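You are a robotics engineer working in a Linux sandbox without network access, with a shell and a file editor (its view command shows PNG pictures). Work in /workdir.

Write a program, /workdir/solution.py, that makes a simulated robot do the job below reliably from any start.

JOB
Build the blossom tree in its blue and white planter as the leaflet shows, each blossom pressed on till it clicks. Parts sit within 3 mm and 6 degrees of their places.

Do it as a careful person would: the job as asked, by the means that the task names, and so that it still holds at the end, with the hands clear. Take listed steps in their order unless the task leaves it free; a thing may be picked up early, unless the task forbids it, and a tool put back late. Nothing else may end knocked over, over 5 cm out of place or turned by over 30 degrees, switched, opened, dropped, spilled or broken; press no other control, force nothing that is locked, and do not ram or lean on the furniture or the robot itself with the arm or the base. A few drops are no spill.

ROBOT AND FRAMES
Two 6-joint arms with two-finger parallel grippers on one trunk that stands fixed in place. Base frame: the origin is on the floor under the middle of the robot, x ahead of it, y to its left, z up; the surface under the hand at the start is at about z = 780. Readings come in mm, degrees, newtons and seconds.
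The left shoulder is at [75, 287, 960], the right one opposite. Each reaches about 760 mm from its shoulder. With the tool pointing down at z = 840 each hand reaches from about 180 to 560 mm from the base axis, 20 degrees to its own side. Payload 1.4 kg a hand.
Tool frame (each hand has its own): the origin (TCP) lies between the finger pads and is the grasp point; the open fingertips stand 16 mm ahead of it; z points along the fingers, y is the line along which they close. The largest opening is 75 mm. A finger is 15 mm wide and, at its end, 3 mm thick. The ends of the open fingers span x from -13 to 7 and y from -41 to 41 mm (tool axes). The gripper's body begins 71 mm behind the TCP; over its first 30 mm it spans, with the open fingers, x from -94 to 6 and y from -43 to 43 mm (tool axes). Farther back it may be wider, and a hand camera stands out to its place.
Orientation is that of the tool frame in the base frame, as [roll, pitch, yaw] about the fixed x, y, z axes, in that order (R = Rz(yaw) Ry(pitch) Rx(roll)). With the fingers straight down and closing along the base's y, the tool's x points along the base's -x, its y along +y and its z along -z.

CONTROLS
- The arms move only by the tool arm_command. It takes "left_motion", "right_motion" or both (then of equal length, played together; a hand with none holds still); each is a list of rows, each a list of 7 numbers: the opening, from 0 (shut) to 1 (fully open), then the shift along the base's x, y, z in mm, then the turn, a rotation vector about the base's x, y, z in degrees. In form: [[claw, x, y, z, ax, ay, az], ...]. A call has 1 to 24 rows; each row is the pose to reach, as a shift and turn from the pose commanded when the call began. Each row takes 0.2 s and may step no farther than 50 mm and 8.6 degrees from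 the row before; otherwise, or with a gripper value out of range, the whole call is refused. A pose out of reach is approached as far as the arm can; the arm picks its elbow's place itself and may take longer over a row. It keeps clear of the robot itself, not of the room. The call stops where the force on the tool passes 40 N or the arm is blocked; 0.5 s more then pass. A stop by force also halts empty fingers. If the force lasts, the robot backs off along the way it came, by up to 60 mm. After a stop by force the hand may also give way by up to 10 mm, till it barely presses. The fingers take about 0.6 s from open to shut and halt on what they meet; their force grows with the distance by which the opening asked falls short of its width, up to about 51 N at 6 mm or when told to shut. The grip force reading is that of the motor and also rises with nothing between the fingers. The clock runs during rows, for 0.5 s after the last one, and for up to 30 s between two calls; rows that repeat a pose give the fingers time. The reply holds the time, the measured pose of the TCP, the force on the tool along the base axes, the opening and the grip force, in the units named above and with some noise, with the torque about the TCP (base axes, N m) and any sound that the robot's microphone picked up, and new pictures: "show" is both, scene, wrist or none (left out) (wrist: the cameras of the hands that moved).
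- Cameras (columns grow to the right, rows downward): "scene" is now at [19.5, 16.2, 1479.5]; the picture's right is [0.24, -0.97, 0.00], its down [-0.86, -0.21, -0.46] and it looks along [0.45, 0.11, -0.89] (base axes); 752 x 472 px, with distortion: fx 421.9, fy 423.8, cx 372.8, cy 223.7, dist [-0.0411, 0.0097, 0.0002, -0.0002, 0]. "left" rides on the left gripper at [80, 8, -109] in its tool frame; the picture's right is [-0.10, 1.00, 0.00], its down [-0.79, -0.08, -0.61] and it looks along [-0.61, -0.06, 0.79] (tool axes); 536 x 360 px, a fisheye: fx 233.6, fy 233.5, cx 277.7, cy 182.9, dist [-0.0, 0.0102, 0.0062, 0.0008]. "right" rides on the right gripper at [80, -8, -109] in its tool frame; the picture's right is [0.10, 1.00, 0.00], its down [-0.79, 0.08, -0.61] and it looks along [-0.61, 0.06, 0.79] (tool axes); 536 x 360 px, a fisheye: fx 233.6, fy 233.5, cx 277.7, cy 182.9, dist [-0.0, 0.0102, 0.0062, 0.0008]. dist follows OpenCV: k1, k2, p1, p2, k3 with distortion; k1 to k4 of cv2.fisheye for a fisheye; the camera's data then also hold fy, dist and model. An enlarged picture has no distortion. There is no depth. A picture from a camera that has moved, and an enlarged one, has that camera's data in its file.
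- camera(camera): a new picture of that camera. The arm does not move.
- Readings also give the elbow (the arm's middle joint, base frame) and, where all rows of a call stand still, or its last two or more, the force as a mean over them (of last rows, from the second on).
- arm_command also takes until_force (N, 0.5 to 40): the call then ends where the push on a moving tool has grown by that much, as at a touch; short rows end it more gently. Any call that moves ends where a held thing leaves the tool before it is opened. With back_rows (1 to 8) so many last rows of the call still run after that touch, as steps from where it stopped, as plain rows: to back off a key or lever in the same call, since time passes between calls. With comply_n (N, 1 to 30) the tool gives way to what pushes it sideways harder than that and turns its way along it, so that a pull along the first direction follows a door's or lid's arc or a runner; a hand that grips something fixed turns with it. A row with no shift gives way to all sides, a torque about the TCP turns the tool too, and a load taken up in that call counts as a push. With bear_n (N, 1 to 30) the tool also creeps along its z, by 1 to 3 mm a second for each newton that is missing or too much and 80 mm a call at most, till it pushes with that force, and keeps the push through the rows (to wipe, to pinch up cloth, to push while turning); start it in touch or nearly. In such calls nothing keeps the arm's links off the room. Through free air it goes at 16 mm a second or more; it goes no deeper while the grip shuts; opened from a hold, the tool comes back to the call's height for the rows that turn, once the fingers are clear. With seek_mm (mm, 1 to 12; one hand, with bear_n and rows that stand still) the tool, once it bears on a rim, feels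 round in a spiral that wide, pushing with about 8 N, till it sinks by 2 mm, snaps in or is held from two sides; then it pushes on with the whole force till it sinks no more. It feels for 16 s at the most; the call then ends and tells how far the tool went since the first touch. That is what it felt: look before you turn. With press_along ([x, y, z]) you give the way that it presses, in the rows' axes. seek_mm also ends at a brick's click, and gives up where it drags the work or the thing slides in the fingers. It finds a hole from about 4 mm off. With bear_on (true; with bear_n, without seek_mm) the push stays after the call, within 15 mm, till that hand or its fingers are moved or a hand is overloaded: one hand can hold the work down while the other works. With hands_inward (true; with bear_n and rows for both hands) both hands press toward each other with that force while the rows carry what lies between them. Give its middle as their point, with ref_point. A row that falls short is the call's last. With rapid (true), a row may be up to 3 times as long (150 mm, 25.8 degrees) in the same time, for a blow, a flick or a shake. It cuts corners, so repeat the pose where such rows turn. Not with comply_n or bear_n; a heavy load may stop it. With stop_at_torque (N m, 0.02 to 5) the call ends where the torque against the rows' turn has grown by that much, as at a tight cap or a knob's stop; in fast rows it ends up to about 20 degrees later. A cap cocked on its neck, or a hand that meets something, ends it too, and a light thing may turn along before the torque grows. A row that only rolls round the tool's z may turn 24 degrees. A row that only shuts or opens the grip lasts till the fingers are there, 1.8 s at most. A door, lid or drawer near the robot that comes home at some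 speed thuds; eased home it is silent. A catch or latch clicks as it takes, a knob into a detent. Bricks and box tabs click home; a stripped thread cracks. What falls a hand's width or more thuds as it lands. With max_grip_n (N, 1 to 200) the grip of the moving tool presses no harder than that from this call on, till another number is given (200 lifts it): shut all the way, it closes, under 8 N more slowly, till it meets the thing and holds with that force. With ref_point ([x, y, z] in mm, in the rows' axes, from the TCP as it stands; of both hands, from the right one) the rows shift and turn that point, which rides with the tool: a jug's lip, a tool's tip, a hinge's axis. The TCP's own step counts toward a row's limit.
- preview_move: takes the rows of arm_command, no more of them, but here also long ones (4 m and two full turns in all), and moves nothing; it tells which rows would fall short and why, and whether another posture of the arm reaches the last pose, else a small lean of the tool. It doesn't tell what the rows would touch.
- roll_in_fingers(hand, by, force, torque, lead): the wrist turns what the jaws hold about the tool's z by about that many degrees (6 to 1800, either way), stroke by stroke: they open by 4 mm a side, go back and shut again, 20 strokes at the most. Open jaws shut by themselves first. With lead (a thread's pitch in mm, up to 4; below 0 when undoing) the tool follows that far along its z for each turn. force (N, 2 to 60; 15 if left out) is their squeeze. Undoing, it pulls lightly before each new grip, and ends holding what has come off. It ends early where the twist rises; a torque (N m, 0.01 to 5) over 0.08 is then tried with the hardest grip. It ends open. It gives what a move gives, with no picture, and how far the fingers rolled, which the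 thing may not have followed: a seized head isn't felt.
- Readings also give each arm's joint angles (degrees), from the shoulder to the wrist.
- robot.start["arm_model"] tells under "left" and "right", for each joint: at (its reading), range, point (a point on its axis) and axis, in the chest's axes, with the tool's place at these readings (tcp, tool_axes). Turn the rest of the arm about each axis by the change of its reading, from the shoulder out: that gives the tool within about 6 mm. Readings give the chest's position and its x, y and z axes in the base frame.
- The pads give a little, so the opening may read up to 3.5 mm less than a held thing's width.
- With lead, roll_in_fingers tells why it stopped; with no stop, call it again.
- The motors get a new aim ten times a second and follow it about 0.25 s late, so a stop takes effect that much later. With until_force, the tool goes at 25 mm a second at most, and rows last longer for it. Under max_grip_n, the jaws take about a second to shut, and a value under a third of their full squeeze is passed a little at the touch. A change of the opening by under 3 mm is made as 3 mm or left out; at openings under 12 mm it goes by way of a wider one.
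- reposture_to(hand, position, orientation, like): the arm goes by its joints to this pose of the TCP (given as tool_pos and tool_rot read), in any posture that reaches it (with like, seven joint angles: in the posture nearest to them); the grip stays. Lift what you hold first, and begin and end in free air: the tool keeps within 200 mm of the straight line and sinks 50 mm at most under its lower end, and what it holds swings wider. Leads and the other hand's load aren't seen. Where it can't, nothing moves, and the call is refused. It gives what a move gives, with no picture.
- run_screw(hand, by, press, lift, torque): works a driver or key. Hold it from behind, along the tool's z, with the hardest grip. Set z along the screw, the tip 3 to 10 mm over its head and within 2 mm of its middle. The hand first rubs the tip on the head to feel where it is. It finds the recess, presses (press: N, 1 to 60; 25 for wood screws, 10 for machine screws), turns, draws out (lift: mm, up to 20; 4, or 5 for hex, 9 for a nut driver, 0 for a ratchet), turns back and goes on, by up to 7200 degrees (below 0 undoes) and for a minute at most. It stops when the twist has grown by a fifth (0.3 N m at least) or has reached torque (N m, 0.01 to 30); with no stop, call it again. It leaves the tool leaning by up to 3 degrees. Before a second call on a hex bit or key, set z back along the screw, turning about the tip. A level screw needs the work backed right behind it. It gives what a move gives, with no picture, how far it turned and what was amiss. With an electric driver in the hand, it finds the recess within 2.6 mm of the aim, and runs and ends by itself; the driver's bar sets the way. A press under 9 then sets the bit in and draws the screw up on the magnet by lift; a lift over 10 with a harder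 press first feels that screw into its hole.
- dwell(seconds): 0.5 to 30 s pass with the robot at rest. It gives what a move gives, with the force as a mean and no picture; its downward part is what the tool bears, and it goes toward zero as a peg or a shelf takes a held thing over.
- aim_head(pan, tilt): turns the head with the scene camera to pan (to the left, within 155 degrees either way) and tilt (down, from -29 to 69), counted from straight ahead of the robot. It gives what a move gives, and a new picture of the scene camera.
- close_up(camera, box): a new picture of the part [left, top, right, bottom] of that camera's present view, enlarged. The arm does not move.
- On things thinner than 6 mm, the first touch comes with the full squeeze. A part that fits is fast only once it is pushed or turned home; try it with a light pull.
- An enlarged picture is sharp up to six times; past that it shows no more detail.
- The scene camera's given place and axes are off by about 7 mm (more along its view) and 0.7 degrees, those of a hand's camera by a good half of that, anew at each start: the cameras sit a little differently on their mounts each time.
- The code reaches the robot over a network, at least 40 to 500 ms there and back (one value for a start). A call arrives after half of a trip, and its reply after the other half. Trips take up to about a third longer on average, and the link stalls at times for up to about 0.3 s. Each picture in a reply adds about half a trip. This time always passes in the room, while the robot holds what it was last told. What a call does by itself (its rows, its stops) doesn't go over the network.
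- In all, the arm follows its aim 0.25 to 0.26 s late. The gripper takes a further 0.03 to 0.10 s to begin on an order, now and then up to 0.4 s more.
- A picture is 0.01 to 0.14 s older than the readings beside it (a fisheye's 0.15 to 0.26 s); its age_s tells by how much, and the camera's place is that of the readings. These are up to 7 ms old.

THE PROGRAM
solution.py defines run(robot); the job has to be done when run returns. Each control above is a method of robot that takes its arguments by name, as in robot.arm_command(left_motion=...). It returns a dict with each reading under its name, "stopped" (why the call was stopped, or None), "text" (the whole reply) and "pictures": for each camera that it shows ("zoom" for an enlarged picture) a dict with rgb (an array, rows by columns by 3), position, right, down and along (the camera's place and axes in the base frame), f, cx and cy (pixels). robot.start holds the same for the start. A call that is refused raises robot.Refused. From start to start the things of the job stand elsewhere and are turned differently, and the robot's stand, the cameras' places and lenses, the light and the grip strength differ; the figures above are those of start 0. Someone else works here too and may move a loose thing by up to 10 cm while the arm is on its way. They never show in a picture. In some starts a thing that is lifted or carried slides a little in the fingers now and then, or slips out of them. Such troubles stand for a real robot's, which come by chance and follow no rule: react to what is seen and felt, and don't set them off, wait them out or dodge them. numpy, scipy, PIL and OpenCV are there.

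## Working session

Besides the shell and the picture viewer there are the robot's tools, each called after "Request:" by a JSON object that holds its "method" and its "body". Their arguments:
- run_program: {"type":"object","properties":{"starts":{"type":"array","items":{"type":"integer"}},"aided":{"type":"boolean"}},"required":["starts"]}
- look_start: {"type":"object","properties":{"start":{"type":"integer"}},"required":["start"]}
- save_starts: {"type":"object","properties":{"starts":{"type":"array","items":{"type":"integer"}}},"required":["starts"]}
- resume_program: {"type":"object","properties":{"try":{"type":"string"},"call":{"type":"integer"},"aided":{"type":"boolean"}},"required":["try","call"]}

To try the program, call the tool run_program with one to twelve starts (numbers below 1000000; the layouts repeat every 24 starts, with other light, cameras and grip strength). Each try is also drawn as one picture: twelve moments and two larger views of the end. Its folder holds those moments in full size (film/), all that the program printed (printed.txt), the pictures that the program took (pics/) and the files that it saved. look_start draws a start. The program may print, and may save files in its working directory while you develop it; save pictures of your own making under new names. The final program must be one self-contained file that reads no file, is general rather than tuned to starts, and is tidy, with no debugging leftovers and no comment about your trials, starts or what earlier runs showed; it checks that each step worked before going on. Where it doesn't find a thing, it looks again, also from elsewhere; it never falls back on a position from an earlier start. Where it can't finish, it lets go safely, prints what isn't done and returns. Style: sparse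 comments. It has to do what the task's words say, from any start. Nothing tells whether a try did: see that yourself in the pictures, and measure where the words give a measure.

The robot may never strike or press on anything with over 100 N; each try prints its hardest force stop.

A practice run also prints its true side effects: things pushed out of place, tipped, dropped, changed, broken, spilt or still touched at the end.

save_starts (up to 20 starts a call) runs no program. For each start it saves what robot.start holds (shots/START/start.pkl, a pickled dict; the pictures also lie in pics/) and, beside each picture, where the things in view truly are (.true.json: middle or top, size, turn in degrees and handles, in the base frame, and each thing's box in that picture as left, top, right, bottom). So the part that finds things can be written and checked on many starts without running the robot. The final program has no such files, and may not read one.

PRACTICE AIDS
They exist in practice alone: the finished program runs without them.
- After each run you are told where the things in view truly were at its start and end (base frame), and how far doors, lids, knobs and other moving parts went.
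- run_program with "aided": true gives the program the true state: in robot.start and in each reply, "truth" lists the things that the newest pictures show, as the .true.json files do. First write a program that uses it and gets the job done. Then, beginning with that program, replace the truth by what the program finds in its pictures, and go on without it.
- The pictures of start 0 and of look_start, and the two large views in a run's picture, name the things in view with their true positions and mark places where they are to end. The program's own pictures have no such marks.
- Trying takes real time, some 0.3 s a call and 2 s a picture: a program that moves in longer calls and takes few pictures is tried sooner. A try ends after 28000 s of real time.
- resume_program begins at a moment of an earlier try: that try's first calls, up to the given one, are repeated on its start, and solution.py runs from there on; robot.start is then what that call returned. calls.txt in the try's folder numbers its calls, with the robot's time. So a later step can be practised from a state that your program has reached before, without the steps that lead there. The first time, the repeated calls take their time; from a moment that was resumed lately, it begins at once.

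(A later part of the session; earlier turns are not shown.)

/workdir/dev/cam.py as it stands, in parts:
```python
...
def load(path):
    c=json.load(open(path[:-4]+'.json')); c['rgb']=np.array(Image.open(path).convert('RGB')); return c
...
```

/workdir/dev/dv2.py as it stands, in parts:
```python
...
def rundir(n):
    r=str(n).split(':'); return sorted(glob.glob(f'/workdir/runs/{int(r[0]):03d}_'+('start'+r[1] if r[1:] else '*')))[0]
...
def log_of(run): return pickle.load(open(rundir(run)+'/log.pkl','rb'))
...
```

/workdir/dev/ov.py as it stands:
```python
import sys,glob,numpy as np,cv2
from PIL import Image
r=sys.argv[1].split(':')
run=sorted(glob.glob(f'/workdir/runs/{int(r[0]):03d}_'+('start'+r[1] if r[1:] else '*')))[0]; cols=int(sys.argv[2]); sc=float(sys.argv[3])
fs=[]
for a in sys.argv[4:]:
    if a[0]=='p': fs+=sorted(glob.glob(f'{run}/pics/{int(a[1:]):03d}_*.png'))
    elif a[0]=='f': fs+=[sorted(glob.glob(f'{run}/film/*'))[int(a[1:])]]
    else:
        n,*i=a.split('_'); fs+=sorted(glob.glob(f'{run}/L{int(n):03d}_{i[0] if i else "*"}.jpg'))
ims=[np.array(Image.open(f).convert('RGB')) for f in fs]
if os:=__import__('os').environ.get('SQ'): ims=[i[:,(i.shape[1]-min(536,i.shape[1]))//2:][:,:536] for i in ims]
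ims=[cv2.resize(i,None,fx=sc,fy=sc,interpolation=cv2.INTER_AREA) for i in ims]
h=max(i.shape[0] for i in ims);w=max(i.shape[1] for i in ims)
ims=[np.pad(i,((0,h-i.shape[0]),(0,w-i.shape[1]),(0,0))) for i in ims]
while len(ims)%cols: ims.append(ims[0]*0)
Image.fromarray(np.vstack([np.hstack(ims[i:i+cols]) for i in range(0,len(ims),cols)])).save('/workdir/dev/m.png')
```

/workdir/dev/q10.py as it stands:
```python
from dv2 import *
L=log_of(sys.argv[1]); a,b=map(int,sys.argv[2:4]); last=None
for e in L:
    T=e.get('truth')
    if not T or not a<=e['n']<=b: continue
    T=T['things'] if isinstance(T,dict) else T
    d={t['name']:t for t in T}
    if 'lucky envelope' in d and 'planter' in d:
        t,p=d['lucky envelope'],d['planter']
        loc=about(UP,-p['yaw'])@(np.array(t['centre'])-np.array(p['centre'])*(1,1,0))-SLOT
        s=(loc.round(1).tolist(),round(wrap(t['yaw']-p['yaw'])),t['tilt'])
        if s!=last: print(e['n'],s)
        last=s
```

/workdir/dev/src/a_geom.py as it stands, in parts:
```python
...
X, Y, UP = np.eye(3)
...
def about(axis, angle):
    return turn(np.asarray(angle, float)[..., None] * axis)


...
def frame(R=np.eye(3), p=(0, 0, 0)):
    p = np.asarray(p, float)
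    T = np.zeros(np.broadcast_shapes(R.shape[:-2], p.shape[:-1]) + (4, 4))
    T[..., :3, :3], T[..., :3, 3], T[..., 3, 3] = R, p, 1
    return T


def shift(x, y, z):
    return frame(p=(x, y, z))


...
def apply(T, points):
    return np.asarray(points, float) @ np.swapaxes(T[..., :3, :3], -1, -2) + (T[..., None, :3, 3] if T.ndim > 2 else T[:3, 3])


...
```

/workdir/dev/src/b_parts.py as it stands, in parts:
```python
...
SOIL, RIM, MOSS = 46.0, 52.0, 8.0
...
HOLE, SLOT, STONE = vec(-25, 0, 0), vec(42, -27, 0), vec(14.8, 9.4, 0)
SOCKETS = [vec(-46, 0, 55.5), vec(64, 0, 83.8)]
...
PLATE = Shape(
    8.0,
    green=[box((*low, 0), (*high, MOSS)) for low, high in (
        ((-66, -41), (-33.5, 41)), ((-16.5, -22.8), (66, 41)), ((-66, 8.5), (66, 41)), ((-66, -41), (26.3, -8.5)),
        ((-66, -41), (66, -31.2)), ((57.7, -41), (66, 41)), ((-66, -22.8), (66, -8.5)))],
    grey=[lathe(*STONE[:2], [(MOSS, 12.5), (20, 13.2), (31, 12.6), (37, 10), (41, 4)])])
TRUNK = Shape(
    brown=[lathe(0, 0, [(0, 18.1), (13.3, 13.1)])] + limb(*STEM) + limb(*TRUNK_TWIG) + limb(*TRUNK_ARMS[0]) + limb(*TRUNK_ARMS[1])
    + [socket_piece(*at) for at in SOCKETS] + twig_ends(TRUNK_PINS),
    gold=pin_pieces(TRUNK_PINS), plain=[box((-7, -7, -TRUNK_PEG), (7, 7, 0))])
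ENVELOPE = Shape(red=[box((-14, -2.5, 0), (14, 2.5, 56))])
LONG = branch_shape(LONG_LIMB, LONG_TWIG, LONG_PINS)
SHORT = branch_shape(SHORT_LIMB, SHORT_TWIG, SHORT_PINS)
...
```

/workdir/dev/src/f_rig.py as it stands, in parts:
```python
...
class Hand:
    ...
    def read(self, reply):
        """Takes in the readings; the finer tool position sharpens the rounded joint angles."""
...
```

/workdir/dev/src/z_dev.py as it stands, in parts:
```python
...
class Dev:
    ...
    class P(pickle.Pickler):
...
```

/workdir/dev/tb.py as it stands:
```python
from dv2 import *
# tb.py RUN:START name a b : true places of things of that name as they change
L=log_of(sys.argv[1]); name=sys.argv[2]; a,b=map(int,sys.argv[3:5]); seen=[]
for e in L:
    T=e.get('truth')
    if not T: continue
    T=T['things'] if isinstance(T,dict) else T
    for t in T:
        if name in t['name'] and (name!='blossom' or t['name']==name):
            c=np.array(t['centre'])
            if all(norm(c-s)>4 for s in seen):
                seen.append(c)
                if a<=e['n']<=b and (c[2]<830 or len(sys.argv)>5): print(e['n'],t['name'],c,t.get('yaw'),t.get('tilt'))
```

```bash
cd /workdir; for d in runs/038_*; do echo "$d: $(grep TROUBLE $d/dev.txt | cut -c1-70 | sed 's/TROUBLE //' | head -5 | tr '\n' ';')"; done
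```

```text
runs/038_start48: [32] the left arm stopped: stopped in row 11 (left hand): the ;
runs/038_start49: [138] the planter is not where it was expected;
runs/038_start50: 
runs/038_start51: 
runs/038_start52: 
runs/038_start53: [21] the moss plate is not where it was expected;[298] the short branch binds;
runs/038_start54: [95] the trunk is not where it was expected;[105] the trunk is not where it was expected;[168] the envelope is not where it was expected;[176] there is no way to grip the envelope;[178] there is no way to grip the envelope;
runs/038_start55: [348] the blossom is not where it was expected;
runs/038_start56: 
runs/038_start57: 
runs/038_start58: [222] the left hand missed the envelope;[232] there is no way to grip the envelope;[236] there is no way to grip the envelope;[240] there is no way to grip the envelope;[244] there is no way to grip the envelope;
runs/038_start59: [253] the blossom is not where it was expected;[370] the left hand does not get to the blossom;
```

```bash
cd /workdir; awk -F'[][]' '($2>=78 && $2<=163)' runs/038_start54/dev.txt | grep -vE "CHECKPOINT|hover" | cut -c1-150 | head -48; cd dev; python3 tb.py 38:54 envelope 0 300 1; python3 tb.py 38:54 trunk 0 130 1;  python3 tb.py 38:54 rack 0 130 1; grep STOP ../runs/038_start48/dev.txt | cut -c1-400
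```

```text
[79] look39 0.1s planter:0.87(0.2,0.0) blossom:0.94(1.9,0.2) finger:0.73 finger:0.88
[79] left [-0.26 -0.23 -0.94  0.04 -0.02 -0.  ]
[79] PLAN trunk left 0.5 10.0 [ 19.85  -2.69 124.65] [ 0.28  0.32 -0.9 ] goal
[83] look40 0.3s trunk:0.98(0.7,0.1) envelope:1.00(0.1,0.2) long branch:0.96(0.3,0.2) short branch:0.93(0.2,0.2) finger:0.86 finger:0.88
[86] look41 0.3s trunk:1.00(0.0,0.0) envelope:1.00(0.0,0.0) long branch:0.97(0.0,0.0) short branch:0.96(0.0,0.0) finger:0.81 finger:0.94
[87] grasp err [ 0.61 -0.95  0.32]
[88] width 9.7 10.0
[90] look42 0.3s trunk:1.00(0.7,0.3) envelope:1.00(0.0,0.0) long branch:0.97(0.0,0.0) short branch:0.95(0.0,0.1)
[91] lifted 11 3.0 9.7 burden 0.4
[92] lifted 46.0 3.3 10.1 burden 0.7
[95] look43 0.4s trunk:0.00(0.0,0.0) envelope:1.00(0.1,0.0) long branch:0.96(0.1,0.1) short branch:0.92(0.1,0.0)
[95] look44 0.4s trunk:0.00(0.0,0.0) envelope:1.00(0.1,0.0) long branch:0.96(0.1,0.1) short branch:0.92(0.1,0.0)
[95] look45 0.4s trunk:0.00(0.0,0.0) envelope:1.00(0.1,0.0) long branch:0.96(0.1,0.1) short branch:0.92(0.1,0.0)
[95] look46 0.4s trunk:0.00(0.0,0.0) envelope:1.00(0.1,0.0) long branch:0.96(0.1,0.1) short branch:0.92(0.1,0.0)
[95] look47 0.4s trunk:0.00(0.0,0.0) envelope:1.00(0.1,0.0) long branch:0.96(0.1,0.1) short branch:0.92(0.1,0.0)
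[95] look48 0.3s trunk:0.00(0.0,0.0) envelope:1.00(0.1,0.0) long branch:0.96(0.1,0.1) short branch:0.92(0.1,0.0)
[95] look49 0.3s trunk:0.00(0.0,0.0) envelope:1.00(0.1,0.0) long branch:0.96(0.1,0.1) short branch:0.92(0.1,0.0)
[95] look50 0.4s trunk:0.00(0.0,0.0) envelope:1.00(0.1,0.0) long branch:0.96(0.1,0.1) short branch:0.92(0.1,0.0)
[95] look51 0.4s trunk:0.00(0.0,0.0) envelope:1.00(0.1,0.0) long branch:0.96(0.1,0.1) short branch:0.92(0.1,0.0)
[95] TROUBLE the trunk is not where it was expected
[102] look52 0.1s trunk:0.00(0.0,0.0)
[102] look53 0.2s trunk:0.95(6.3,11.1)
[102] PLAN trunk left 0.9 9.4 [ 23.85   2.3  129.22] [ 0.18  0.33 -0.93] goal
[105] look54 0.6s planter:0.94(0.4,0.1) moss plate:0.92(0.3,0.3) trunk:0.00(0.2,0.1) blossom:0.94(0.1,0.2) blossom:0.94(1.1,0.2)
[105] look55 0.7s planter:0.98(0.3,0.2) moss plate:0.91(0.6,0.2) trunk:0.00(0.2,0.2) blossom:0.94(0.2,0.2) blossom:0.96(2.0,0.3)
[105] look56 0.7s planter:0.98(0.3,0.1) moss plate:0.91(0.5,0.1) trunk:0.00(0.2,0.1) blossom:0.94(0.3,0.2) blossom:0.96(2.1,0.2)
[105] look57 0.7s planter:0.91(0.4,0.1) moss plate:0.86(0.5,0.0) trunk:0.00(0.2,0.1) blossom:0.94(0.3,0.2) blossom:0.96(2.3,0.2)
[105] look58 0.7s planter:0.92(0.6,0.1) moss plate:0.94(0.3,0.2) trunk:0.71(14.0,7.7) blossom:0.94(0.4,0.2) blossom:0.98(1.6,0.1)
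[105] look59 0.7s planter:0.91(0.3,0.1) moss plate:0.87(0.5,0.1) trunk:0.00(0.2,0.2) blossom:0.94(0.2,0.2) blossom:0.96(2.0,0.3)
[105] look60 0.7s planter:0.94(0.3,0.2) moss plate:0.90(0.3,0.2) trunk:0.00(0.2,0.0) blossom:0.94(0.3,0.2) blossom:0.98(1.3,0.2)
[105] look61 0.7s planter:0.91(0.3,0.1) moss plate:0.87(0.5,0.1) trunk:0.00(0.2,0.2) blossom:0.94(0.2,0.2) blossom:0.96(2.1,0.3)
[105] look62 0.7s planter:0.93(0.4,0.2) moss plate:0.90(0.2,0.2) trunk:0.00(0.1,0.0) blossom:0.94(0.3,0.2) blossom:1.00(1.3,0.2)
[105] TROUBLE the trunk is not where it was expected
[111] look63 0.2s trunk:0.95(1.9,4.2)
[111] look64 0.2s trunk:0.96(3.3,4.6)
[111] look65 0.1s trunk:0.00(0.0,0.0)
[111] look66 0.1s trunk:0.00(0.0,0.0)
[111] look67 0.2s trunk:0.53(4.5,5.1)
[111] look68 0.1s trunk:0.00(0.0,0.0)
[111] look69 0.1s trunk:0.00(0.0,0.0)
[111] look70 0.1s trunk:0.00(0.0,0.0)
[111] look71 0.1s trunk:0.00(0.0,0.0)
[122] look72 0.1s trunk:0.80(10.3,17.4)
[122] FOUND trunk trunk(8,0,2|-5,80/71)
[122] PLAN trunk right 2.2 10.0 [ 26.24  -5.48 119.16] [-0.56  0.81 -0.17] goal
[126] look73 0.9s planter:0.95(0.6,0.1) moss plate:0.93(0.4,0.2) trunk:0.81(2.1,1.1) blossom:1.00(0.7,0.1) blossom:0.91(0.6,0.2) blossom:0.00(0.6,0.1)
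[126] look74 1.0s planter:0.96(1.4,0.2) moss plate:0.93(0.4,0.2) trunk:0.83(2.9,9.3) blossom:1.00(1.9,0.2) blossom:0.91(1.7,0.2) blossom:0.00(1.3,0.2)
[129] look75 0.8s planter:0.94(0.3,0.0) moss plate:0.94(0.2,0.1) trunk:0.79(0.5,0.4) blossom:1.00(0.3,0.1) blossom:0.94(0.3,0.1) blossom:0.00(0.3,0.0)
1 lucky envelope [391. 220. 846.] -96.0 0
99 lucky envelope [395. 241. 842.] 90.0 90
1 tree trunk [403. 331. 878.] -96.0 0
91 tree trunk [402. 330. 886.] -95.0 1
92 tree trunk [404. 331. 898.] -96.0 1
99 tree trunk [ 391.  413. 1037.] -21.0 31
103 tree trunk [425.   5. 932.] -87.0 7
109 tree trunk [ 385.  416. 1035.] -20.0 25
112 tree trunk [315.  41. 931.] -126.0 5
113 tree trunk [295.   0. 867.] -136.0 10
114 tree trunk [298.  -7. 866.] -134.0 15
115 tree trunk [299. -11. 864.] -134.0 18
117 tree trunk [320. -51. 813.] -148.0 71
4 branch rack [347. 326. 804.] -96.0 0
[32] STOP stopped in row 11 (left hand): the held thing left the tool; the commanded pose is now the measured one
[497] PLAN blossom right 7.7 32 [ 6.61  4.81 19.76] [-0.78 -0.57 -0.26] STOP
```

```bash
cd /workdir/dev; cat > q20.py <<'E'
from dv2 import *
L=log_of(sys.argv[1]); a,b=map(int,sys.argv[2:4]); side=sys.argv[4]; names=sys.argv[5:]
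for e in L:
    if not a<=e['n']<=b: continue
    T=e.get('truth') or []; T=T['things'] if isinstance(T,dict) else T
    print(e['n'],e['call'][:8],e.get('t'),e.get(side+'_tool_pos'),e.get(side+'_gripper_width'),e.get(side+'_wrist_force'),e.get('heard') or '',[(t['centre'],t['yaw'],t['tilt']) for t in T if any(n in t['name'] for n in names)])
E
python3 q20.py 38:54 88 118 left trunk envelope | cut -c1-200; SQ=1 python3 ov.py 38:54 3 0.7 42_0 43_0 53_0 54_0 63_0 72_0
```

```text
88 arm_comm 165.2 [402.7, 320.0, 942.6] 9.7 [-0.7, -0.6, -0.3]  [([403.0, 331.0, 878.0], -96.0, 0), ([391.0, 220.0, 846.0], -96.0, 0)]
89 close_up None None None None  [([403.0, 331.0, 878.0], -96.0, 0), ([391.0, 220.0, 846.0], -96.0, 0)]
90 close_up None None None None  [([403.0, 331.0, 878.0], -96.0, 0), ([391.0, 220.0, 846.0], -96.0, 0)]
91 arm_comm 168.1 [401.9, 319.2, 950.9] 9.7 [-0.5, -0.2, -1.5]  [([402.0, 330.0, 886.0], -95.0, 1), ([391.0, 220.0, 846.0], -96.0, 0)]
92 arm_comm 171.7 [401.4, 320.0, 986.2] 10.1 [-0.5, 0.1, -1.0]  [([404.0, 331.0, 898.0], -96.0, 1), ([391.0, 220.0, 846.0], -96.0, 0)]
93 arm_comm 173.0 [401.5, 319.9, 986.2] 9.7 [-0.7, 0.2, -0.2]  [([404.0, 331.0, 898.0], -96.0, 1), ([391.0, 220.0, 846.0], -96.0, 0)]
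94 close_up None None None None  [([404.0, 331.0, 898.0], -96.0, 1), ([391.0, 220.0, 846.0], -96.0, 0)]
95 close_up None None None None  [([404.0, 331.0, 898.0], -96.0, 1), ([391.0, 220.0, 846.0], -96.0, 0)]
96 arm_comm 178.1 [401.4, 319.9, 986.1] 9.7 [-1.4, 0.6, -1.2]  [([404.0, 331.0, 898.0], -96.0, 1), ([391.0, 220.0, 846.0], -96.0, 0)]
97 arm_comm 179.3 [401.4, 319.9, 986.1] 9.7 [-0.8, 0.4, -0.3]  [([404.0, 331.0, 898.0], -96.0, 1), ([391.0, 220.0, 846.0], -96.0, 0)]
98 repostur 180.2 [401.4, 319.9, 986.0] 9.7 [0.3, 0.1, -0.4]  [([404.0, 331.0, 898.0], -96.0, 1), ([391.0, 220.0, 846.0], -96.0, 0)]
99 arm_comm 185.7 [353.0, 408.1, 1118.9] 9.4 [1.8, 0.6, 1.9]  [([391.0, 413.0, 1037.0], -21.0, 31), ([395.0, 241.0, 842.0], 90.0, 90)]
100 arm_comm 186.7 [353.8, 407.7, 1118.8] 9.4 [-0.7, -0.6, -0.7]  [([390.0, 413.0, 1037.0], -20.0, 30), ([395.0, 241.0, 842.0], 90.0, 90)]
101 close_up None None None None  [([390.0, 413.0, 1037.0], -20.0, 30), ([395.0, 241.0, 842.0], 90.0, 90)]
102 close_up None None None None  [([390.0, 413.0, 1037.0], -20.0, 30), ([395.0, 241.0, 842.0], 90.0, 90)]
103 arm_comm 192.7 [423.4, -19.5, 1022.2] 9.4 [-1.2, 0.4, -0.9]  [([425.0, 5.0, 932.0], -87.0, 7), ([395.0, 241.0, 842.0], 90.0, 90)]
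104 close_up None None None None  [([425.0, 5.0, 932.0], -87.0, 7), ([395.0, 241.0, 842.0], 90.0, 90)]
105 close_up None None None None  [([425.0, 5.0, 932.0], -87.0, 7), ([395.0, 241.0, 842.0], 90.0, 90)]
106 arm_comm 201.0 [422.8, -19.3, 1021.2] 9.4 [3.4, -2.3, 1.2]  [([425.0, 5.0, 930.0], -87.0, 6), ([395.0, 241.0, 842.0], 90.0, 90)]
107 arm_comm 202.2 [422.9, -19.3, 1021.1] 9.4 [2.6, -1.6, 2.2]  [([425.0, 5.0, 930.0], -87.0, 6), ([395.0, 241.0, 842.0], 90.0, 90)]
108 repostur 203.0 [423.1, -19.0, 1020.9] 9.4 [0.0, -1.1, -1.0]  [([425.0, 5.0, 930.0], -87.0, 6), ([395.0, 241.0, 842.0], 90.0, 90)]
109 arm_comm 208.2 [355.4, 406.7, 1118.4] 9.4 [1.1, 0.4, 0.2]  [([385.0, 416.0, 1035.0], -20.0, 25), ([395.0, 241.0, 842.0], 90.0, 90)]
110 close_up None None None None  [([385.0, 416.0, 1035.0], -20.0, 25), ([395.0, 241.0, 842.0], 90.0, 90)]
111 close_up None None None None  [([385.0, 416.0, 1035.0], -20.0, 25), ([395.0, 241.0, 842.0], 90.0, 90)]
112 arm_comm 215.9 [311.4, 21.9, 1023.1] 9.2 [-2.8, 2.1, -4.1]  [([315.0, 41.0, 931.0], -126.0, 5), ([395.0, 241.0, 842.0], 90.0, 90)]
113 arm_comm 219.1 [295.2, -25.0, 959.3] 9.4 [-2.0, 2.2, -1.9]  [([295.0, 0.0, 867.0], -136.0, 10), ([395.0, 241.0, 842.0], 90.0, 90)]
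114 arm_comm 222.3 [300.0, -37.2, 954.3] 9.4 [0.4, -2.8, 6.0]  [([298.0, -7.0, 866.0], -134.0, 15), ([395.0, 241.0, 842.0], 90.0, 90)]
115 arm_comm 225.0 [302.6, -45.3, 951.2] 9.7 [1.0, -2.2, 3.7]  [([299.0, -11.0, 864.0], -134.0, 18), ([395.0, 241.0, 842.0], 90.0, 90)]
116 arm_comm 227.0 [303.3, -47.7, 950.6] 9.7 [1.5, -2.4, 2.1]  [([299.0, -13.0, 864.0], -133.0, 19), ([395.0, 241.0, 842.0], 90.0, 90)]
117 arm_comm 228.4 [303.1, -47.7, 950.4] 25.6 [0.3, -0.9, 0.0]  [([320.0, -51.0, 813.0], -148.0, 71), ([395.0, 241.0, 842.0], 90.0, 90)]
118 arm_comm 230.9 [301.6, -43.0, 985.6] 25.6 [0.1, -1.8, 0.2]  [([320.0, -51.0, 813.0], -148.0, 71), ([395.0, 241.0, 842.0], 90.0, 90)]
```

View /workdir/dev/m.png

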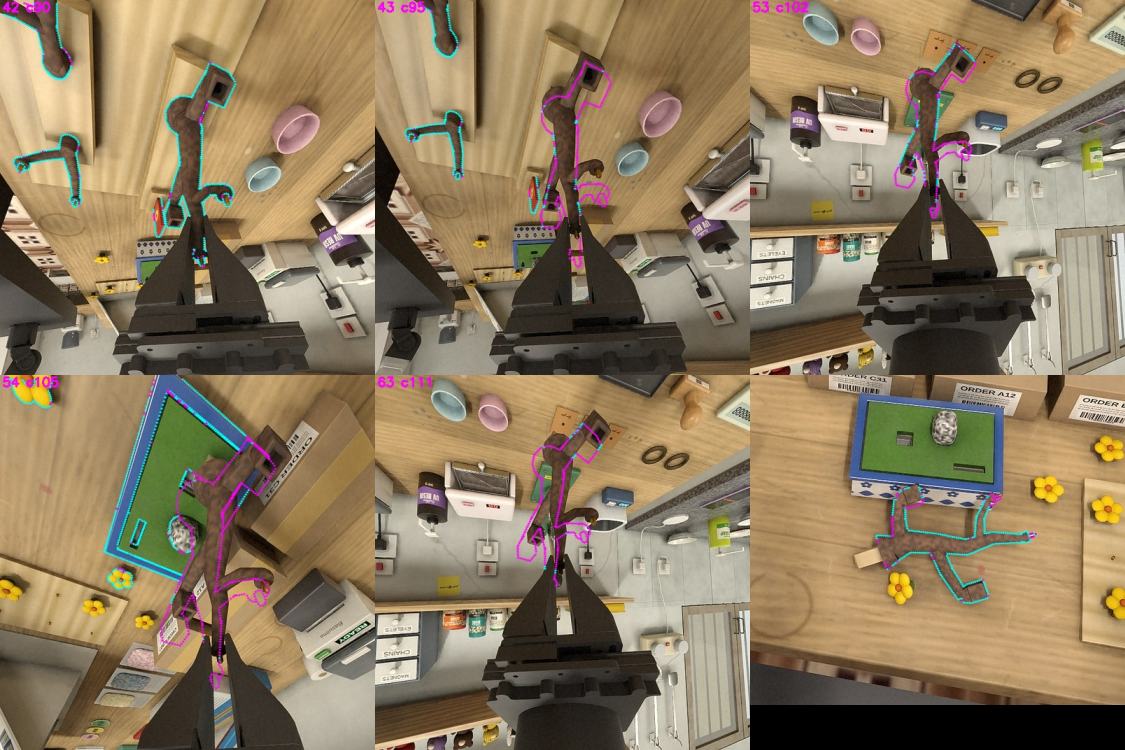

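```bash
cd /workdir/dev; python3 q10.py 38:58 190 240; python3 q20.py 38:58 197 226 left nothing | grep -v close_up | cut -c1-120; SQ=1 python3 ov.py 38:58 3 0.7 80 81_0 84_0 85_0 74_0;  grep -h -B60 "held thing left" ../runs/03[3-8]_*/dev.txt | grep -E "PLAN|ASIDE|STOP stop" | grep -B1 "STOP stop" | cut -c1-60
```

```text
190 ([0.0, -3.0, 871.0], -179, 1)
191 ([1.1, -1.1, 863.0], -180, 1)
194 ([0.1, -2.0, 863.0], -180, 1)
197 ([0.2, -0.0, 856.0], -180, 2)
200 ([1.2, -0.1, 846.0], -180, 0)
204 ([1.5, 3.9, 846.0], -180, 9)
221 ([-5.5, 4.4, 848.0], -178, 17)
225 ([-4.5, 4.3, 848.0], -178, 16)
197 arm_comm 439.4 [466.4, 103.2, 888.7] 27.3 [-3.0, 1.8, -0.3]  []
200 arm_comm 444.2 [465.4, 103.8, 879.2] 27.3 [2.9, -0.7, 2.4]  []
201 arm_comm 445.4 [465.3, 103.9, 879.3] 27.3 [2.2, -0.9, 1.2]  []
204 arm_comm 449.0 [465.3, 104.1, 879.4] 41.3 [2.2, 0.1, -0.6]  []
205 arm_comm 451.7 [461.5, 103.2, 914.6] 41.3 [-2.6, 0.3, -1.7]  []
209 arm_comm 459.4 [357.3, 408.1, 1122.3] 41.3 [0.3, 0.9, -0.5]  []
210 arm_comm 466.3 [357.1, 408.4, 1122.1] 41.3 [1.3, 1.1, 0.7]  []
211 arm_comm 471.7 [357.0, 408.4, 1122.0] 41.3 [0.9, 0.1, 0.7]  []
214 arm_comm 482.3 [463.4, 181.7, 924.1] 13.3 [-3.1, -0.5, -1.0]  []
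215 arm_comm 484.3 [463.9, 178.0, 921.9] 13.3 [-1.8, -0.8, -0.2]  []
218 arm_comm 490.4 [467.1, 147.6, 894.5] 13.3 [-1.2, -1.4, 0.3]  []
221 arm_comm 496.8 [467.0, 128.5, 882.0] 13.3 [-0.4, -0.8, 0.4]  []
222 arm_comm 498.9 [467.1, 128.7, 882.0] 0.7 [-0.4, 0.3, -0.6]  []
223 arm_comm 500.2 [467.2, 128.9, 882.0] 0.7 [-0.6, -0.1, 0.5]  []
224 arm_comm 501.9 [467.0, 128.2, 882.2] 16.8 [0.2, -0.3, -0.1]  []
225 arm_comm 505.7 [468.3, 157.2, 902.0] 16.8 [0.8, 0.2, -0.4]  []
226 repostur 506.7 [468.2, 157.1, 901.7] 16.8 [0.0, 0.4, 0.1]  []
[115] PLAN trunk left 0.7 10.0 [ 20.66  -3.81 124.38] [ 0.18
[130] STOP stopped in row 13 (left hand): the held thing lef
[18] PLAN moss plate left 0.1 28 [12.02  6.62 28.95] [ 0.24 
[32] STOP stopped in row 11 (left hand): the held thing left
```

View /workdir/dev/m.png

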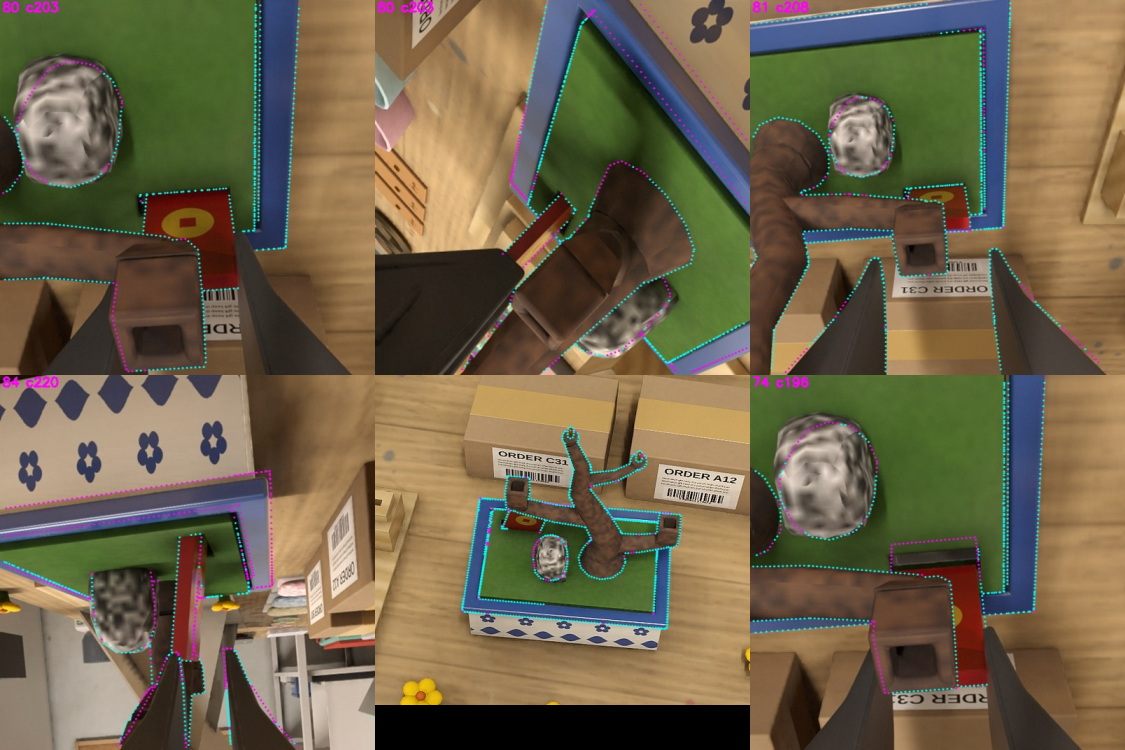

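```bash
cd /workdir/dev; cat > q21.py <<'E'
from dv2 import *
# final true offsets of the parts from their places in the planter's frame
for d in sorted(glob.glob('/workdir/runs/0'+sys.argv[1]+'_*')):
    if not os.path.exists(d+'/log.pkl') or 'is built' not in open(d+'/printed.txt').read(): continue
    L=pickle.load(open(d+'/log.pkl','rb')); last={}
    for e in L[-12:]:
        T=e.get('truth') or []; T=T['things'] if isinstance(T,dict) else T
        if any(t['name']=='planter' for t in T): last={t['name']:t for t in T}; B=[t for t in T if t['name']=='blossom']
    if not last: continue
    p=last['planter']; P=frame(about(UP,p['yaw']),(*p['centre'][:2],780))
    K=P@shift(*HOLE[:2],SOIL+MOSS+1.3)
    want={'moss plate':(P@shift(0,0,SOIL+.4),PLATE),'tree trunk':(K,TRUNK),'lucky envelope':(P@shift(*SLOT[:2],SOIL+MOSS-16),ENVELOPE),'long branch':(K@shift(*SOCKETS[0]+UP),LONG),'short branch':(K@shift(*SOCKETS[1]+UP),SHORT)}
    o=[]
    for n,(T,s) in want.items():
        if n not in last: o.append(n[:5]+' ?'); continue
        t=last[n]; off=P[:3,:3].T@(np.array(t['centre'])-apply(T,s.middle)); dy=(t['yaw']-p['yaw']+90)%180-90
        o.append('%s(%4.1f %4.1f %4.1f|%2d,%d)'%(n.split()[-1][:3] if 'branch' not in n else n[:3],*off,dy,t['tilt']))
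    print(d[14:],' '.join(o),max(t['tilt'] for t in B))
E
python3 q21.py '3[5-8]'
```

```text
035_start28 pla( 0.0  0.0  0.1| 0,0) tru( 0.7  0.1 -1.2| 0,0) env( 1.0 -0.3  0.0|-1,0) lon(-0.4 -0.9 -2.9| 0,4) sho( 1.2 -1.0 -3.2| 0,4) 4
035_start30 pla(-0.1 -1.0  0.1| 0,0) tru(-0.0 -0.2 -1.2| 0,0) env(-0.4 -0.2  0.0| 0,0) lon(-0.9 -1.9 -2.9| 0,4) sho( 1.4 -0.1 -3.2| 0,4) 4
035_start31 pla( 0.1 -1.0  0.1| 0,0) tru(-0.0 -0.4 -1.2| 1,0) env( 0.5 -0.4  0.0|-1,0) lon(-0.6 -2.8 -2.9| 1,4) sho( 1.5  0.7 -3.2| 1,4) 4
035_start33 pla(-0.9 -1.1  0.1| 0,0) tru(-0.1  0.0 -1.2| 1,0) env(-0.4 -0.1  0.0| 2,0) lon(-1.6 -2.6 -2.9| 1,3) sho( 1.3 -0.2 -3.2| 1,4) 4
035_start35 pla(-0.0 -1.0  0.1| 0,0) tru(-0.0 -1.0 -1.2| 1,0) env(-0.0  0.0  0.0| 2,0) lon(-0.2 -3.4 -2.9| 1,3) sho( 2.1  0.2 -3.2| 1,4) 4
035_start36 pla( 0.1  1.0  0.1| 0,0) tru(-0.0  0.7 -1.2| 0,0) env(-0.6 -0.5  0.0| 1,0) lon(-1.7 -0.3 -2.9| 0,3) sho( 0.9 -0.4 -3.2| 0,4) 4
035_start37 pla( 0.0  0.0  0.1| 0,0) tru( 0.0  0.6 -1.2| 0,0) env(-0.9  0.5  0.0| 0,0) lon(-1.6 -0.7 -2.9| 0,4) sho( 0.6  0.0 -3.2| 0,4) 4
035_start41 pla(-1.0 -0.0  0.1| 0,0) tru( 0.0 -0.3 -1.2| 1,0) env(-0.5 -0.3  0.0| 0,3) lon(-1.0 -2.3 -2.9| 1,4) sho( 1.3  1.3 -3.2| 1,4) 4
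035_start42 pla(-0.2 -1.0  0.1| 0,0) tru( 0.7  0.2 -1.2| 0,0) env(-0.5  0.8  0.0| 0,0) lon(-0.6 -1.5 -2.9| 0,3) sho( 1.5 -0.3 -3.2| 0,4) 4
035_start44 pla( 0.0  0.0  0.1| 0,0) tru(-0.0  0.7 -1.2| 0,0) env( 0.1 -2.6  0.0| 0,9) lon(-0.7 -0.4 -1.9| 0,4) sho( 0.9 -0.4 -3.2| 0,4) 4
035_start47 pla( 0.1 -1.0  0.1| 0,0) tru( 0.9 -0.1 -1.2|-2,0) env( 0.2 -0.4  0.0|-2,0) lon(-1.3  1.6 -2.9|-2,4) sho( 1.3 -4.2 -3.2|-2,4) 4
037_start24 pla( 0.0  0.0  0.1| 0,0) tru( 0.0 -0.3 -1.2| 0,0) env(-0.5  0.7  0.0|-1,0) lon(-2.0 -1.3 -2.9| 0,4) sho( 0.4 -0.7 -3.2| 0,4) 4
037_start25 pla( 0.1 -1.0  0.1| 0,0) tru(-0.0 -0.7 -1.2| 0,0) env(-0.1  1.2  0.0|-1,3) lon(-0.7 -1.6 -2.9| 0,3) sho( 1.0 -0.3 -3.2| 0,4) 4
037_start26 pla( 1.0  0.0  0.1|-1,0) tru(-0.0  0.4 -1.2| 1,0) env( 1.0  0.5  0.0| 0,0) lon(-0.9 -2.2 -2.9| 1,4) sho( 1.6  0.4 -3.2| 1,4) 4
037_start27 pla(-0.9 -1.1  0.1| 0,0) tru(-0.0 -0.7 -1.2| 0,0) env(-0.9 -0.9  0.0|-1,0) lon(-1.8 -0.7 -2.9| 0,4) sho( 1.1 -1.3 -3.2| 0,4) 4
037_start29 pla( 1.0  0.3  0.1| 0,0) tru( 0.2  0.4 -1.2| 3,0) env( 0.7  0.3  0.0| 0,0) lon(-0.8 -5.2 -2.9| 3,4) sho( 1.8  4.4 -3.2| 3,4) 4
037_start32 pla(-0.8 -1.2  0.1| 0,0) tru(-0.3  0.2 -1.2| 3,0) env( 0.3 -0.1  0.0| 0,0) lon(-1.4 -5.3 -2.9| 3,4) sho( 1.0  3.0 -3.2| 3,4) 4
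037_start34 pla( 0.0  0.0  0.1| 1,0) tru(-0.0  0.1 -1.2| 2,0) env( 1.3  0.9  0.0| 0,0) lon(-0.3 -4.1 -2.9| 2,4) sho( 1.4  1.8 -3.2| 2,4) 4
037_start38 pla(-1.0  0.0  0.1| 1,0) tru( 0.0  0.3 -1.2| 0,0) env(-0.4  1.3  0.0| 0,0) lon(-1.4 -1.6 -2.9| 0,4) sho( 0.9  0.1 -3.2| 0,4) 4
037_start39 pla(-0.0  1.0  0.1| 0,0) tru(-0.0  0.4 -1.2| 0,0) env(-0.0  0.4  0.0| 1,0) lon(-1.0 -0.2 -2.9| 0,4) sho( 0.7 -0.6 -3.2| 0,4) 4
037_start43 pla(-0.9 -1.1  0.1| 0,0) tru(-0.0 -0.1 -1.2|-1,0) env(-0.0 -0.1  0.0|-1,0) lon(-1.9  1.0 -2.9|-1,3) sho( 0.4 -2.5 -3.2|-1,4) 4
037_start46 pla(-0.9  0.4  0.1| 0,0) tru(-0.2  0.3 -1.2| 1,0) env(-0.4 -0.4  0.0| 0,0) lon(-1.0 -2.6 -2.9| 1,4) sho( 0.8  0.6 -3.2| 1,4) 4
038_start48 pla( 0.0  0.0  0.1| 0,0) tru(-0.0  0.7 -1.2| 2,0) env( 0.5 -3.3  0.0| 0,9) lon(-1.0 -3.3 -2.9| 2,4) sho( 1.3  2.3 -3.2| 2,4) 4
038_start49 pla( 0.1 -1.0  0.1| 0,0) tru(-0.0 -0.7 -1.2| 0,0) env( 0.0  0.2  0.0| 0,0) lon(-0.7 -1.6 -2.9| 0,4) sho( 1.1 -1.3 -3.2| 0,4) 4
038_start50 pla( 0.0  0.0  0.1| 0,0) tru(-0.0  0.4 -1.2| 2,0) env(-0.0  0.4  0.0| 0,0) lon(-0.8 -4.2 -2.9| 2,4) sho( 1.5  3.4 -3.2| 2,4) 4
038_start51 pla(-0.9 -1.1  0.1|-1,0) tru(-0.0 -0.7 -1.2|-1,0) env(-0.9 -0.9  0.0| 0,0) lon(-1.8 -0.7 -2.9|-1,4) sho( 0.2 -2.4 -3.2| 0,4) 4
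038_start52 pla( 0.2 -1.0  0.1| 0,0) tru( 0.7  0.1 -1.2| 2,0) env( 1.0 -0.3  0.0|-1,0) lon(-1.0 -3.0 -2.9| 2,4) sho( 1.6  2.1 -3.2| 2,4) 4
038_start53 pla( 0.7  1.2  0.1|-1,0) tru( 0.2  0.4 -1.2| 1,0) env( 0.7  0.3  0.0| 0,0) lon(-1.3 -0.2 -2.9| 1,3) sho( 1.7  1.2 -3.2| 1,4) 4
038_start55 pla(-0.9 -1.1  0.1| 0,0) tru(-0.0 -0.4 -1.2|-1,0) env(-0.5  0.5  0.0| 0,0) lon(-1.9  0.1 -2.9|-1,4) sho( 0.7 -1.4 -3.2|-1,4) 4
038_start56 pla( 0.2 -1.0  0.1| 0,0) tru( 0.9 -0.6 -1.2|-2,0) env( 0.2  0.9  0.0| 0,0) lon(-1.7  1.8 -2.9|-2,4) sho( 1.1 -3.1 -3.2|-2,4) 4
038_start57 pla(-0.9 -1.1  0.1| 0,0) tru(-0.1  0.0 -1.2| 0,0) env(-0.4 -0.1  0.0| 0,0) lon(-0.9 -0.5 -2.9| 0,4) sho( 0.5 -1.3 -3.2| 0,4) 4
038_start59 pla(-0.0 -1.0  0.1| 0,0) tru(-1.0 -1.0 -1.2| 0,0) env(-1.0  0.0  0.0| 0,0) lon(-2.2 -2.4 -2.9| 0,4) sho( 0.1 -0.8 -3.2| 0,4) 4
```

```bash
cd /workdir/dev; for r in 35:44 38:48; do d=$(python3 -c "
from dv2 import *
print(rundir('$r'))"); echo == $r; awk '/PLAN envelope/{f=1} /PLAN long/{f=0} f' $d/dev.txt | grep -E "PLAN|sunk|\] left|REVIEW" | cut -c1-120; python3 q10.py $r 100 900 | awk '$0 ~ /8[45][0-9]\.0\]/' | tail -8;  tail -12 $d/dev.txt | grep envel | cut -c1-200; done
```

```text
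== 35:44
[135] PLAN envelope left 3.0 28 [ 0.   -8.52 52.52] [ 0.    0.82 -0.57] goal
[202] PLAN envelope left 3.6 27.0 [ 0.04 -9.06 57.45] [-0.    0.84 -0.55] goal
[259] REVIEW planter [] 
[282] PLAN envelope right 22.2 56.0 [ 0.04 15.63 28.  ] [-0.13 -0.99 -0.  ] STOP
[301] PLAN envelope left 21.8 28.0 [ 0.   15.09 41.92] [ 0.   -0.92  0.38] STOP
[320] left [-0.89 -1.3   0.77 -0.38 -0.57 -0.15]
[320] PLAN envelope left 10.2 28.0 [-0.   15.09 50.08] [ 0.   -0.92 -0.38] goal
[354] sunk [ 0.42 -0.78  1.69 -0.67  0.84  0.17] [ 0.1 -0.2 -0.4]
100 ([-342.2, 97.8, 846.0], 2, 0)
147 ([-342.4, 96.8, 856.0], 2, 0)
348 ([-1.5, 0.6, 857.0], 0, 1)
351 ([-0.4, 1.5, 847.0], 0, 2)
355 ([0.1, -2.6, 846.0], 0, 9)
   envelope [   0.18   -0.34    1.18   -1.67   -0.33 -179.84] 
== 38:48
[134] PLAN envelope left 3.3 28 [ 0.   -8.52 52.52] [ 0.    0.82 -0.57] goal
[172] sunk [ 0.31 -1.    0.99 -0.41 -0.09 -0.01] [-0.6  0.  -0.5]
[176] left [ 0.71  0.27  0.78 -0.23  0.16 -0.19]
100 ([-246.7, 6.4, 846.0], -15, 0)
144 ([-247.7, 6.4, 846.0], -15, 0)
146 ([-247.7, 6.4, 857.0], -15, 0)
166 ([-1.5, -0.3, 856.0], 0, 1)
169 ([0.5, 0.7, 846.0], 0, 0)
206 ([0.5, -3.3, 846.0], 0, 9)
   envelope [ 0.4  -0.19  0.61  0.02 -0.23 -0.35] 
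```

```bash
cd /workdir/dev; cat src/e_belief.py
```

```text
# ---------------------------------------------------------------- the belief

class Tool(Body):
    """A hand's true tool frame: the read posture plus each joint's fixed offset and its changing slack."""

    SLACK = 0.35

    def __init__(self, arm):
        super().__init__()
        self.arm, self.read, self.errors = arm, arm.at, np.zeros(12)

    @property
    def offset(self):
        return self.errors[:6] + self.errors[6:]

    def twists(self, point):
        return np.tile(self.arm.twists(self.read + self.offset, point), 2)

    def correct(self, error):
        self.errors = self.errors + error
        self.local = self.arm.tool(self.read + self.offset)


class Belief:
    """A Kalman filter over the poses of bodies. Spreads are in mm and degrees."""

    def __init__(self):
        self.bodies, self.cov = [], np.zeros((0, 0))

    def add(self, body, spread):
        """Takes the body in, or forgets what was known of it."""
        if body.slot is None:
            body.slot = slice(len(self.cov), len(self.cov) + len(spread))
            self.cov = np.pad(self.cov, (0, len(spread)))
            self.bodies.append(body)
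        self.cov[body.slot], self.cov[:, body.slot], body.rest = 0, 0, None
        self.loosen(body, spread)
        return body

    def loosen(self, body, spread):
        """Allows for a chance move of the body; one that rests in a seat stays within the seat's play."""
        noise = np.diag(np.asarray(spread, float))
        if body.rest is not None:
            play = np.repeat(PLAY[body.shape], (2, 1, 2, 1))
            noise = np.diag(np.minimum(spread, play))
            keep = np.sqrt(1 - np.square(noise.diagonal() / play))
            self.fade(body, keep)
            body.correct((1 - keep) * gap(inv(body.local) @ body.rest, np.eye(4)))
        elif not isinstance(body, Tool):
            noise = np.kron(np.eye(2), body.pose[:3, :3].T) @ noise
        self.cov[body.slot, body.slot] += noise @ noise.T

    def fade(self, body, keep):
        self.cov[body.slot] *= keep[:, None]
        self.cov[:, body.slot] *= keep

    def drive(self, tool, posture):
        """Moves a tool to a new reading; a joint's slack is forgotten as that joint travels."""
        travel = np.abs(posture - tool.read)
        keep = np.r_[np.ones(6), np.exp(-travel / 25 - 0.12 * ramp(travel, 0.05, 1.0))]
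        self.fade(tool, keep)
        self.loosen(tool, tool.SLACK * np.sqrt(1 - keep ** 2))
        tool.read = posture
        tool.correct(tool.errors * (keep - 1))

    def sensitivity(self, body, point):
        out = np.zeros((6, len(self.cov)))
        while body is not None:
            if body.slot is not None:
                out[:, body.slot] = body.twists(point)
            body = body.parent
        return out

    def between(self, body, other, point):
        return self.sensitivity(body, point) - self.sensitivity(other, point)

    def doubt(self, body, other, point):
        """Covariance of the point on the body as seen from the other body."""
        rows = self.between(body, other, point)[:3]
        return rows @ self.cov @ rows.T

    def attach(self, body, parent):
        """Lets the body ride on another parent from now on."""
        pose, change = body.pose, np.eye(len(self.cov))
        change[body.slot] = np.linalg.solve(body.twists(pose[:3, 3]), self.between(body, parent, pose[:3, 3]))
        self.cov = change @ self.cov @ change.T
        body.parent, body.local, body.rest = parent, pose if parent is None else inv(parent.pose) @ pose, None

    def correct(self, error):
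        for body in self.bodies:
            body.correct(error[body.slot])

    def observe(self, rows, miss, spread):
        gain = self.cov @ rows.T @ np.linalg.inv(rows @ self.cov @ rows.T + np.diag(np.square(spread)))
        self.cov = self.cov - gain @ rows @ self.cov
        self.correct(gain @ miss)

    def assume(self, body, other, pose, spread):
        """Takes as known that the body has about this pose in the other's frame, within spreads along its axes."""
        base = np.eye(4) if other is None else other.pose
        local = np.kron(np.diag([1, np.degrees(1)]), base[:3, :3].T)
        rows = local @ self.between(body, other, body.pose[:3, 3])
        self.observe(rows, gap(pose, inv(base) @ body.pose), spread)

    def save(self):
        return self.cov.copy(), [dict(vars(body)) for body in self.bodies]

    def restore(self, saved):
        self.cov = saved[0].copy()
        for body, state in zip(self.bodies, saved[1]):
            vars(body).update(state)

    def align(self, view, group, scene):
        """Brings a doubtful group of things near its place in the picture."""
        point = np.mean([thing.middle for thing in group], 0)
        rows = view.slopes(point).T @ self.between(group[0], view, point)[:3]
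        doubt, scale = np.sqrt(np.linalg.eigvalsh(rows @ self.cov @ rows.T)[-1]), view.scale(point)
        if doubt > 1.2 * scale:
            miss, score = find_shift(view, group, scene, min(3.5 * doubt, 45 * scale))
            if score > 0.2:
                self.observe(rows, miss, [max(1.5 * scale, 1.5)] * 2)

    def refine(self, pairs, scene):
        total, cov = np.zeros(len(self.cov)), self.cov
        for reach, width in ((6, 3), (3.5, 1.5), (2, 0.7), (1.5, 0.4)):
            edges = [e for e in (Edges(view, thing, scene, reach) for view, thing in pairs) if e.count >= 8]
            for _ in range(3):
                matrix, vector = np.zeros_like(cov), np.zeros_like(total)
                for e in edges:
                    rows = self.between(e.thing, e.view, e.thing.middle)
                    a, b = e.evidence(width)
                    matrix += rows.T @ a @ rows
                    vector += rows.T @ b
                cov = np.linalg.solve(np.eye(len(cov)) + self.cov @ matrix, self.cov)
                step = cov @ (vector + matrix @ total) - total
                self.correct(step)
                total += step
        self.cov = (cov + cov.T) / 2
        return {(e.view, e.thing): e.support() for e in edges}

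    def fit(self, views, things, scene):
        """Fits the belief to the pictures. Gives each visible thing's best support; poor fits change nothing."""
        pairs = [(view, thing) for view in views for thing in things if len(outline(view, thing, scene)[0]) >= 6]
        saved, result = self.save(), {thing: 0.0 for _, thing in pairs}
        while pairs:
            for view, root in dict.fromkeys((view, thing.root) for view, thing in pairs):
                self.align(view, [t for v, t in pairs if v is view and t.root is root], scene)
            support = self.refine(pairs, scene)
            pairs = [pair for pair in support if support[pair] >= POOR]
            if len(pairs) == len(support):
                for view, thing in pairs:
                    result[thing] = max(result[thing], support[view, thing])
                break
            self.restore(saved)
        return result
```

```bash
cd /workdir/dev; awk -F'[][]' '($2>=176 && $2<=215)' ../runs/038_start48/dev.txt | grep -vE "CHECKPOINT" | cut -c1-150 | tail -22;  python3 q20.py 38:48 203 207 left "plate" "trunk" planter | cut -c1-220; awk -F'[][]' '($2>=354 && $2<=372)' ../runs/035_start44/dev.txt | grep -vE "CHECKPOINT" | cut -c1-150 | head -12
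```

```text
[176] look64 0.5s planter:0.69(0.8,0.2) moss plate:0.84(0.1,0.2) trunk:0.99(0.1,0.1) envelope:1.00(0.2,0.6) blossom:0.87(0.8,0.1) finger:0.85 finger:0
[176] left [ 0.71  0.27  0.78 -0.23  0.16 -0.19]
[176] PLAN long branch left 0.6 10.4 [-26.   -24.96  54.27] [ 0.    0.34 -0.94] goal
[182] look65 0.2s long branch:0.98(0.1,0.1) short branch:0.99(0.1,0.2) finger:0.95 finger:1.00
[185] look66 0.2s long branch:1.00(0.1,0.0) short branch:0.97(0.1,0.0) finger:0.97 finger:0.97
[186] grasp err [-0.7  -0.1  -0.12]
[187] width 9.5 10.4
[189] look67 0.1s long branch:1.00(1.1,2.2) short branch:0.97(0.0,0.0)
[190] lifted 11 1.8 9.5 burden 0.6
[191] lifted 33.5 1.3 9.5 burden 0.7
[194] look68 0.1s long branch:1.00(0.5,0.4) short branch:0.98(0.0,0.1)
[197] look69 0.3s planter:0.97(1.3,0.2) moss plate:0.92(0.1,0.1) trunk:0.98(0.4,0.3) long branch:0.98(0.3,0.3) envelope:1.00(0.2,0.2)
[197] head insight 0.16
[199] spotter [ 12.55  30.27  71.6   73.38  24.01 -83.24] 0.95
[202] look70 0.4s planter:1.00(0.0,0.0) moss plate:1.00(0.0,0.1) trunk:0.98(0.1,0.1) long branch:0.97(0.2,0.1) envelope:0.00(0.0,0.0)
[205] look71 0.3s planter:1.00(0.0,0.1) moss plate:0.90(0.1,0.1) trunk:0.95(0.1,0.1) long branch:0.98(0.2,0.0) envelope:0.76(0.1,0.1)
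[205] hover [-0.21 -0.47] [-0.21 -0.31] 4.0
[206] PECK [-0.65 -1.6  -6.55] [-1.  -0.2 -0.3]
[209] look72 0.9s planter:0.99(0.2,0.1) moss plate:0.90(0.1,0.1) trunk:0.99(0.1,0.9) long branch:0.98(0.3,0.1) envelope:0.42(0.1,0.1)
[209] seen [-0.38 -0.53 -6.48] [ 1.22  1.66 -0.82]
[214] look73 1.0s planter:0.98(0.1,0.0) moss plate:0.89(0.1,0.0) trunk:0.99(0.2,0.5) long branch:0.96(0.3,0.2) envelope:0.42(0.1,0.0)
[214] sunk [ 0.02  0.11 -0.51 -0.13  0.05 -0.4 ] [-0.5  0.3 -0.4]
203 arm_comm 432.8 [386.1, 134.0, 969.2] 9.2 [0.8, 0.0, -0.3]  [([404.0, 40.0, 806.0], -91.0, 0), ([404.0, 40.0, 847.0], -91.0, 0), ([405.0, 56.0, 894.0], -91.0, 0)]
204 close_up None None None None  [([404.0, 40.0, 806.0], -91.0, 0), ([404.0, 40.0, 847.0], -91.0, 0), ([405.0, 56.0, 894.0], -91.0, 0)]
205 close_up None None None None  [([404.0, 40.0, 806.0], -91.0, 0), ([404.0, 40.0, 847.0], -91.0, 0), ([405.0, 56.0, 894.0], -91.0, 0)]
206 arm_comm 436.8 [386.1, 133.8, 959.5] 9.2 [-1.0, -0.2, -0.3]  [([404.0, 40.0, 806.0], -91.0, 0), ([404.0, 40.0, 847.0], -91.0, 0), ([405.0, 57.0, 894.0], -90.0, 0)]
207 close_up None None None None  [([404.0, 40.0, 806.0], -91.0, 0), ([404.0, 40.0, 847.0], -91.0, 0), ([405.0, 57.0, 894.0], -90.0, 0)]
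[354] look216 0.3s planter:0.70(0.1,0.2) moss plate:0.60(0.1,0.3) trunk:0.89(0.1,0.1) envelope:0.98(0.6,1.5)
[354] sunk [ 0.42 -0.78  1.69 -0.67  0.84  0.17] [ 0.1 -0.2 -0.4]
[356] HEARD left hand out of reach, approached as far as the arm can: row 9 (row 9: the arm would meet the robot's body; short by 5.0 mm and 1.0 degre
[356] TROUBLE the left arm stopped: out of reach
[361] PLAN long branch left 0.6 10.4 [-26.   -24.96  54.27] [ 0.    0.34 -0.94] goal
[363] TROUBLE there is no free way for the left arm
[365] HEARD left hand out of reach, approached as far as the arm can: row 1 (row 1: the arm would meet the robot's body; short by 3.0 mm and 1.0 degre
[365] PLAN long branch left 0.8 10.4 [-29.51 -23.51  54.27] [ 0.24  0.24 -0.94] goal
[365] TROUBLE there is no free way for the left arm
[367] HEARD left hand out of reach, approached as far as the arm can: row 1 (row 1: the arm would meet the robot's body; short by 4.0 mm and 1.0 degre
[367] PLAN long branch left 1.0 10.4 [-22.49 -23.51  54.27] [-0.24  0.24 -0.94] goal
[367] TROUBLE there is no free way for the left arm
```

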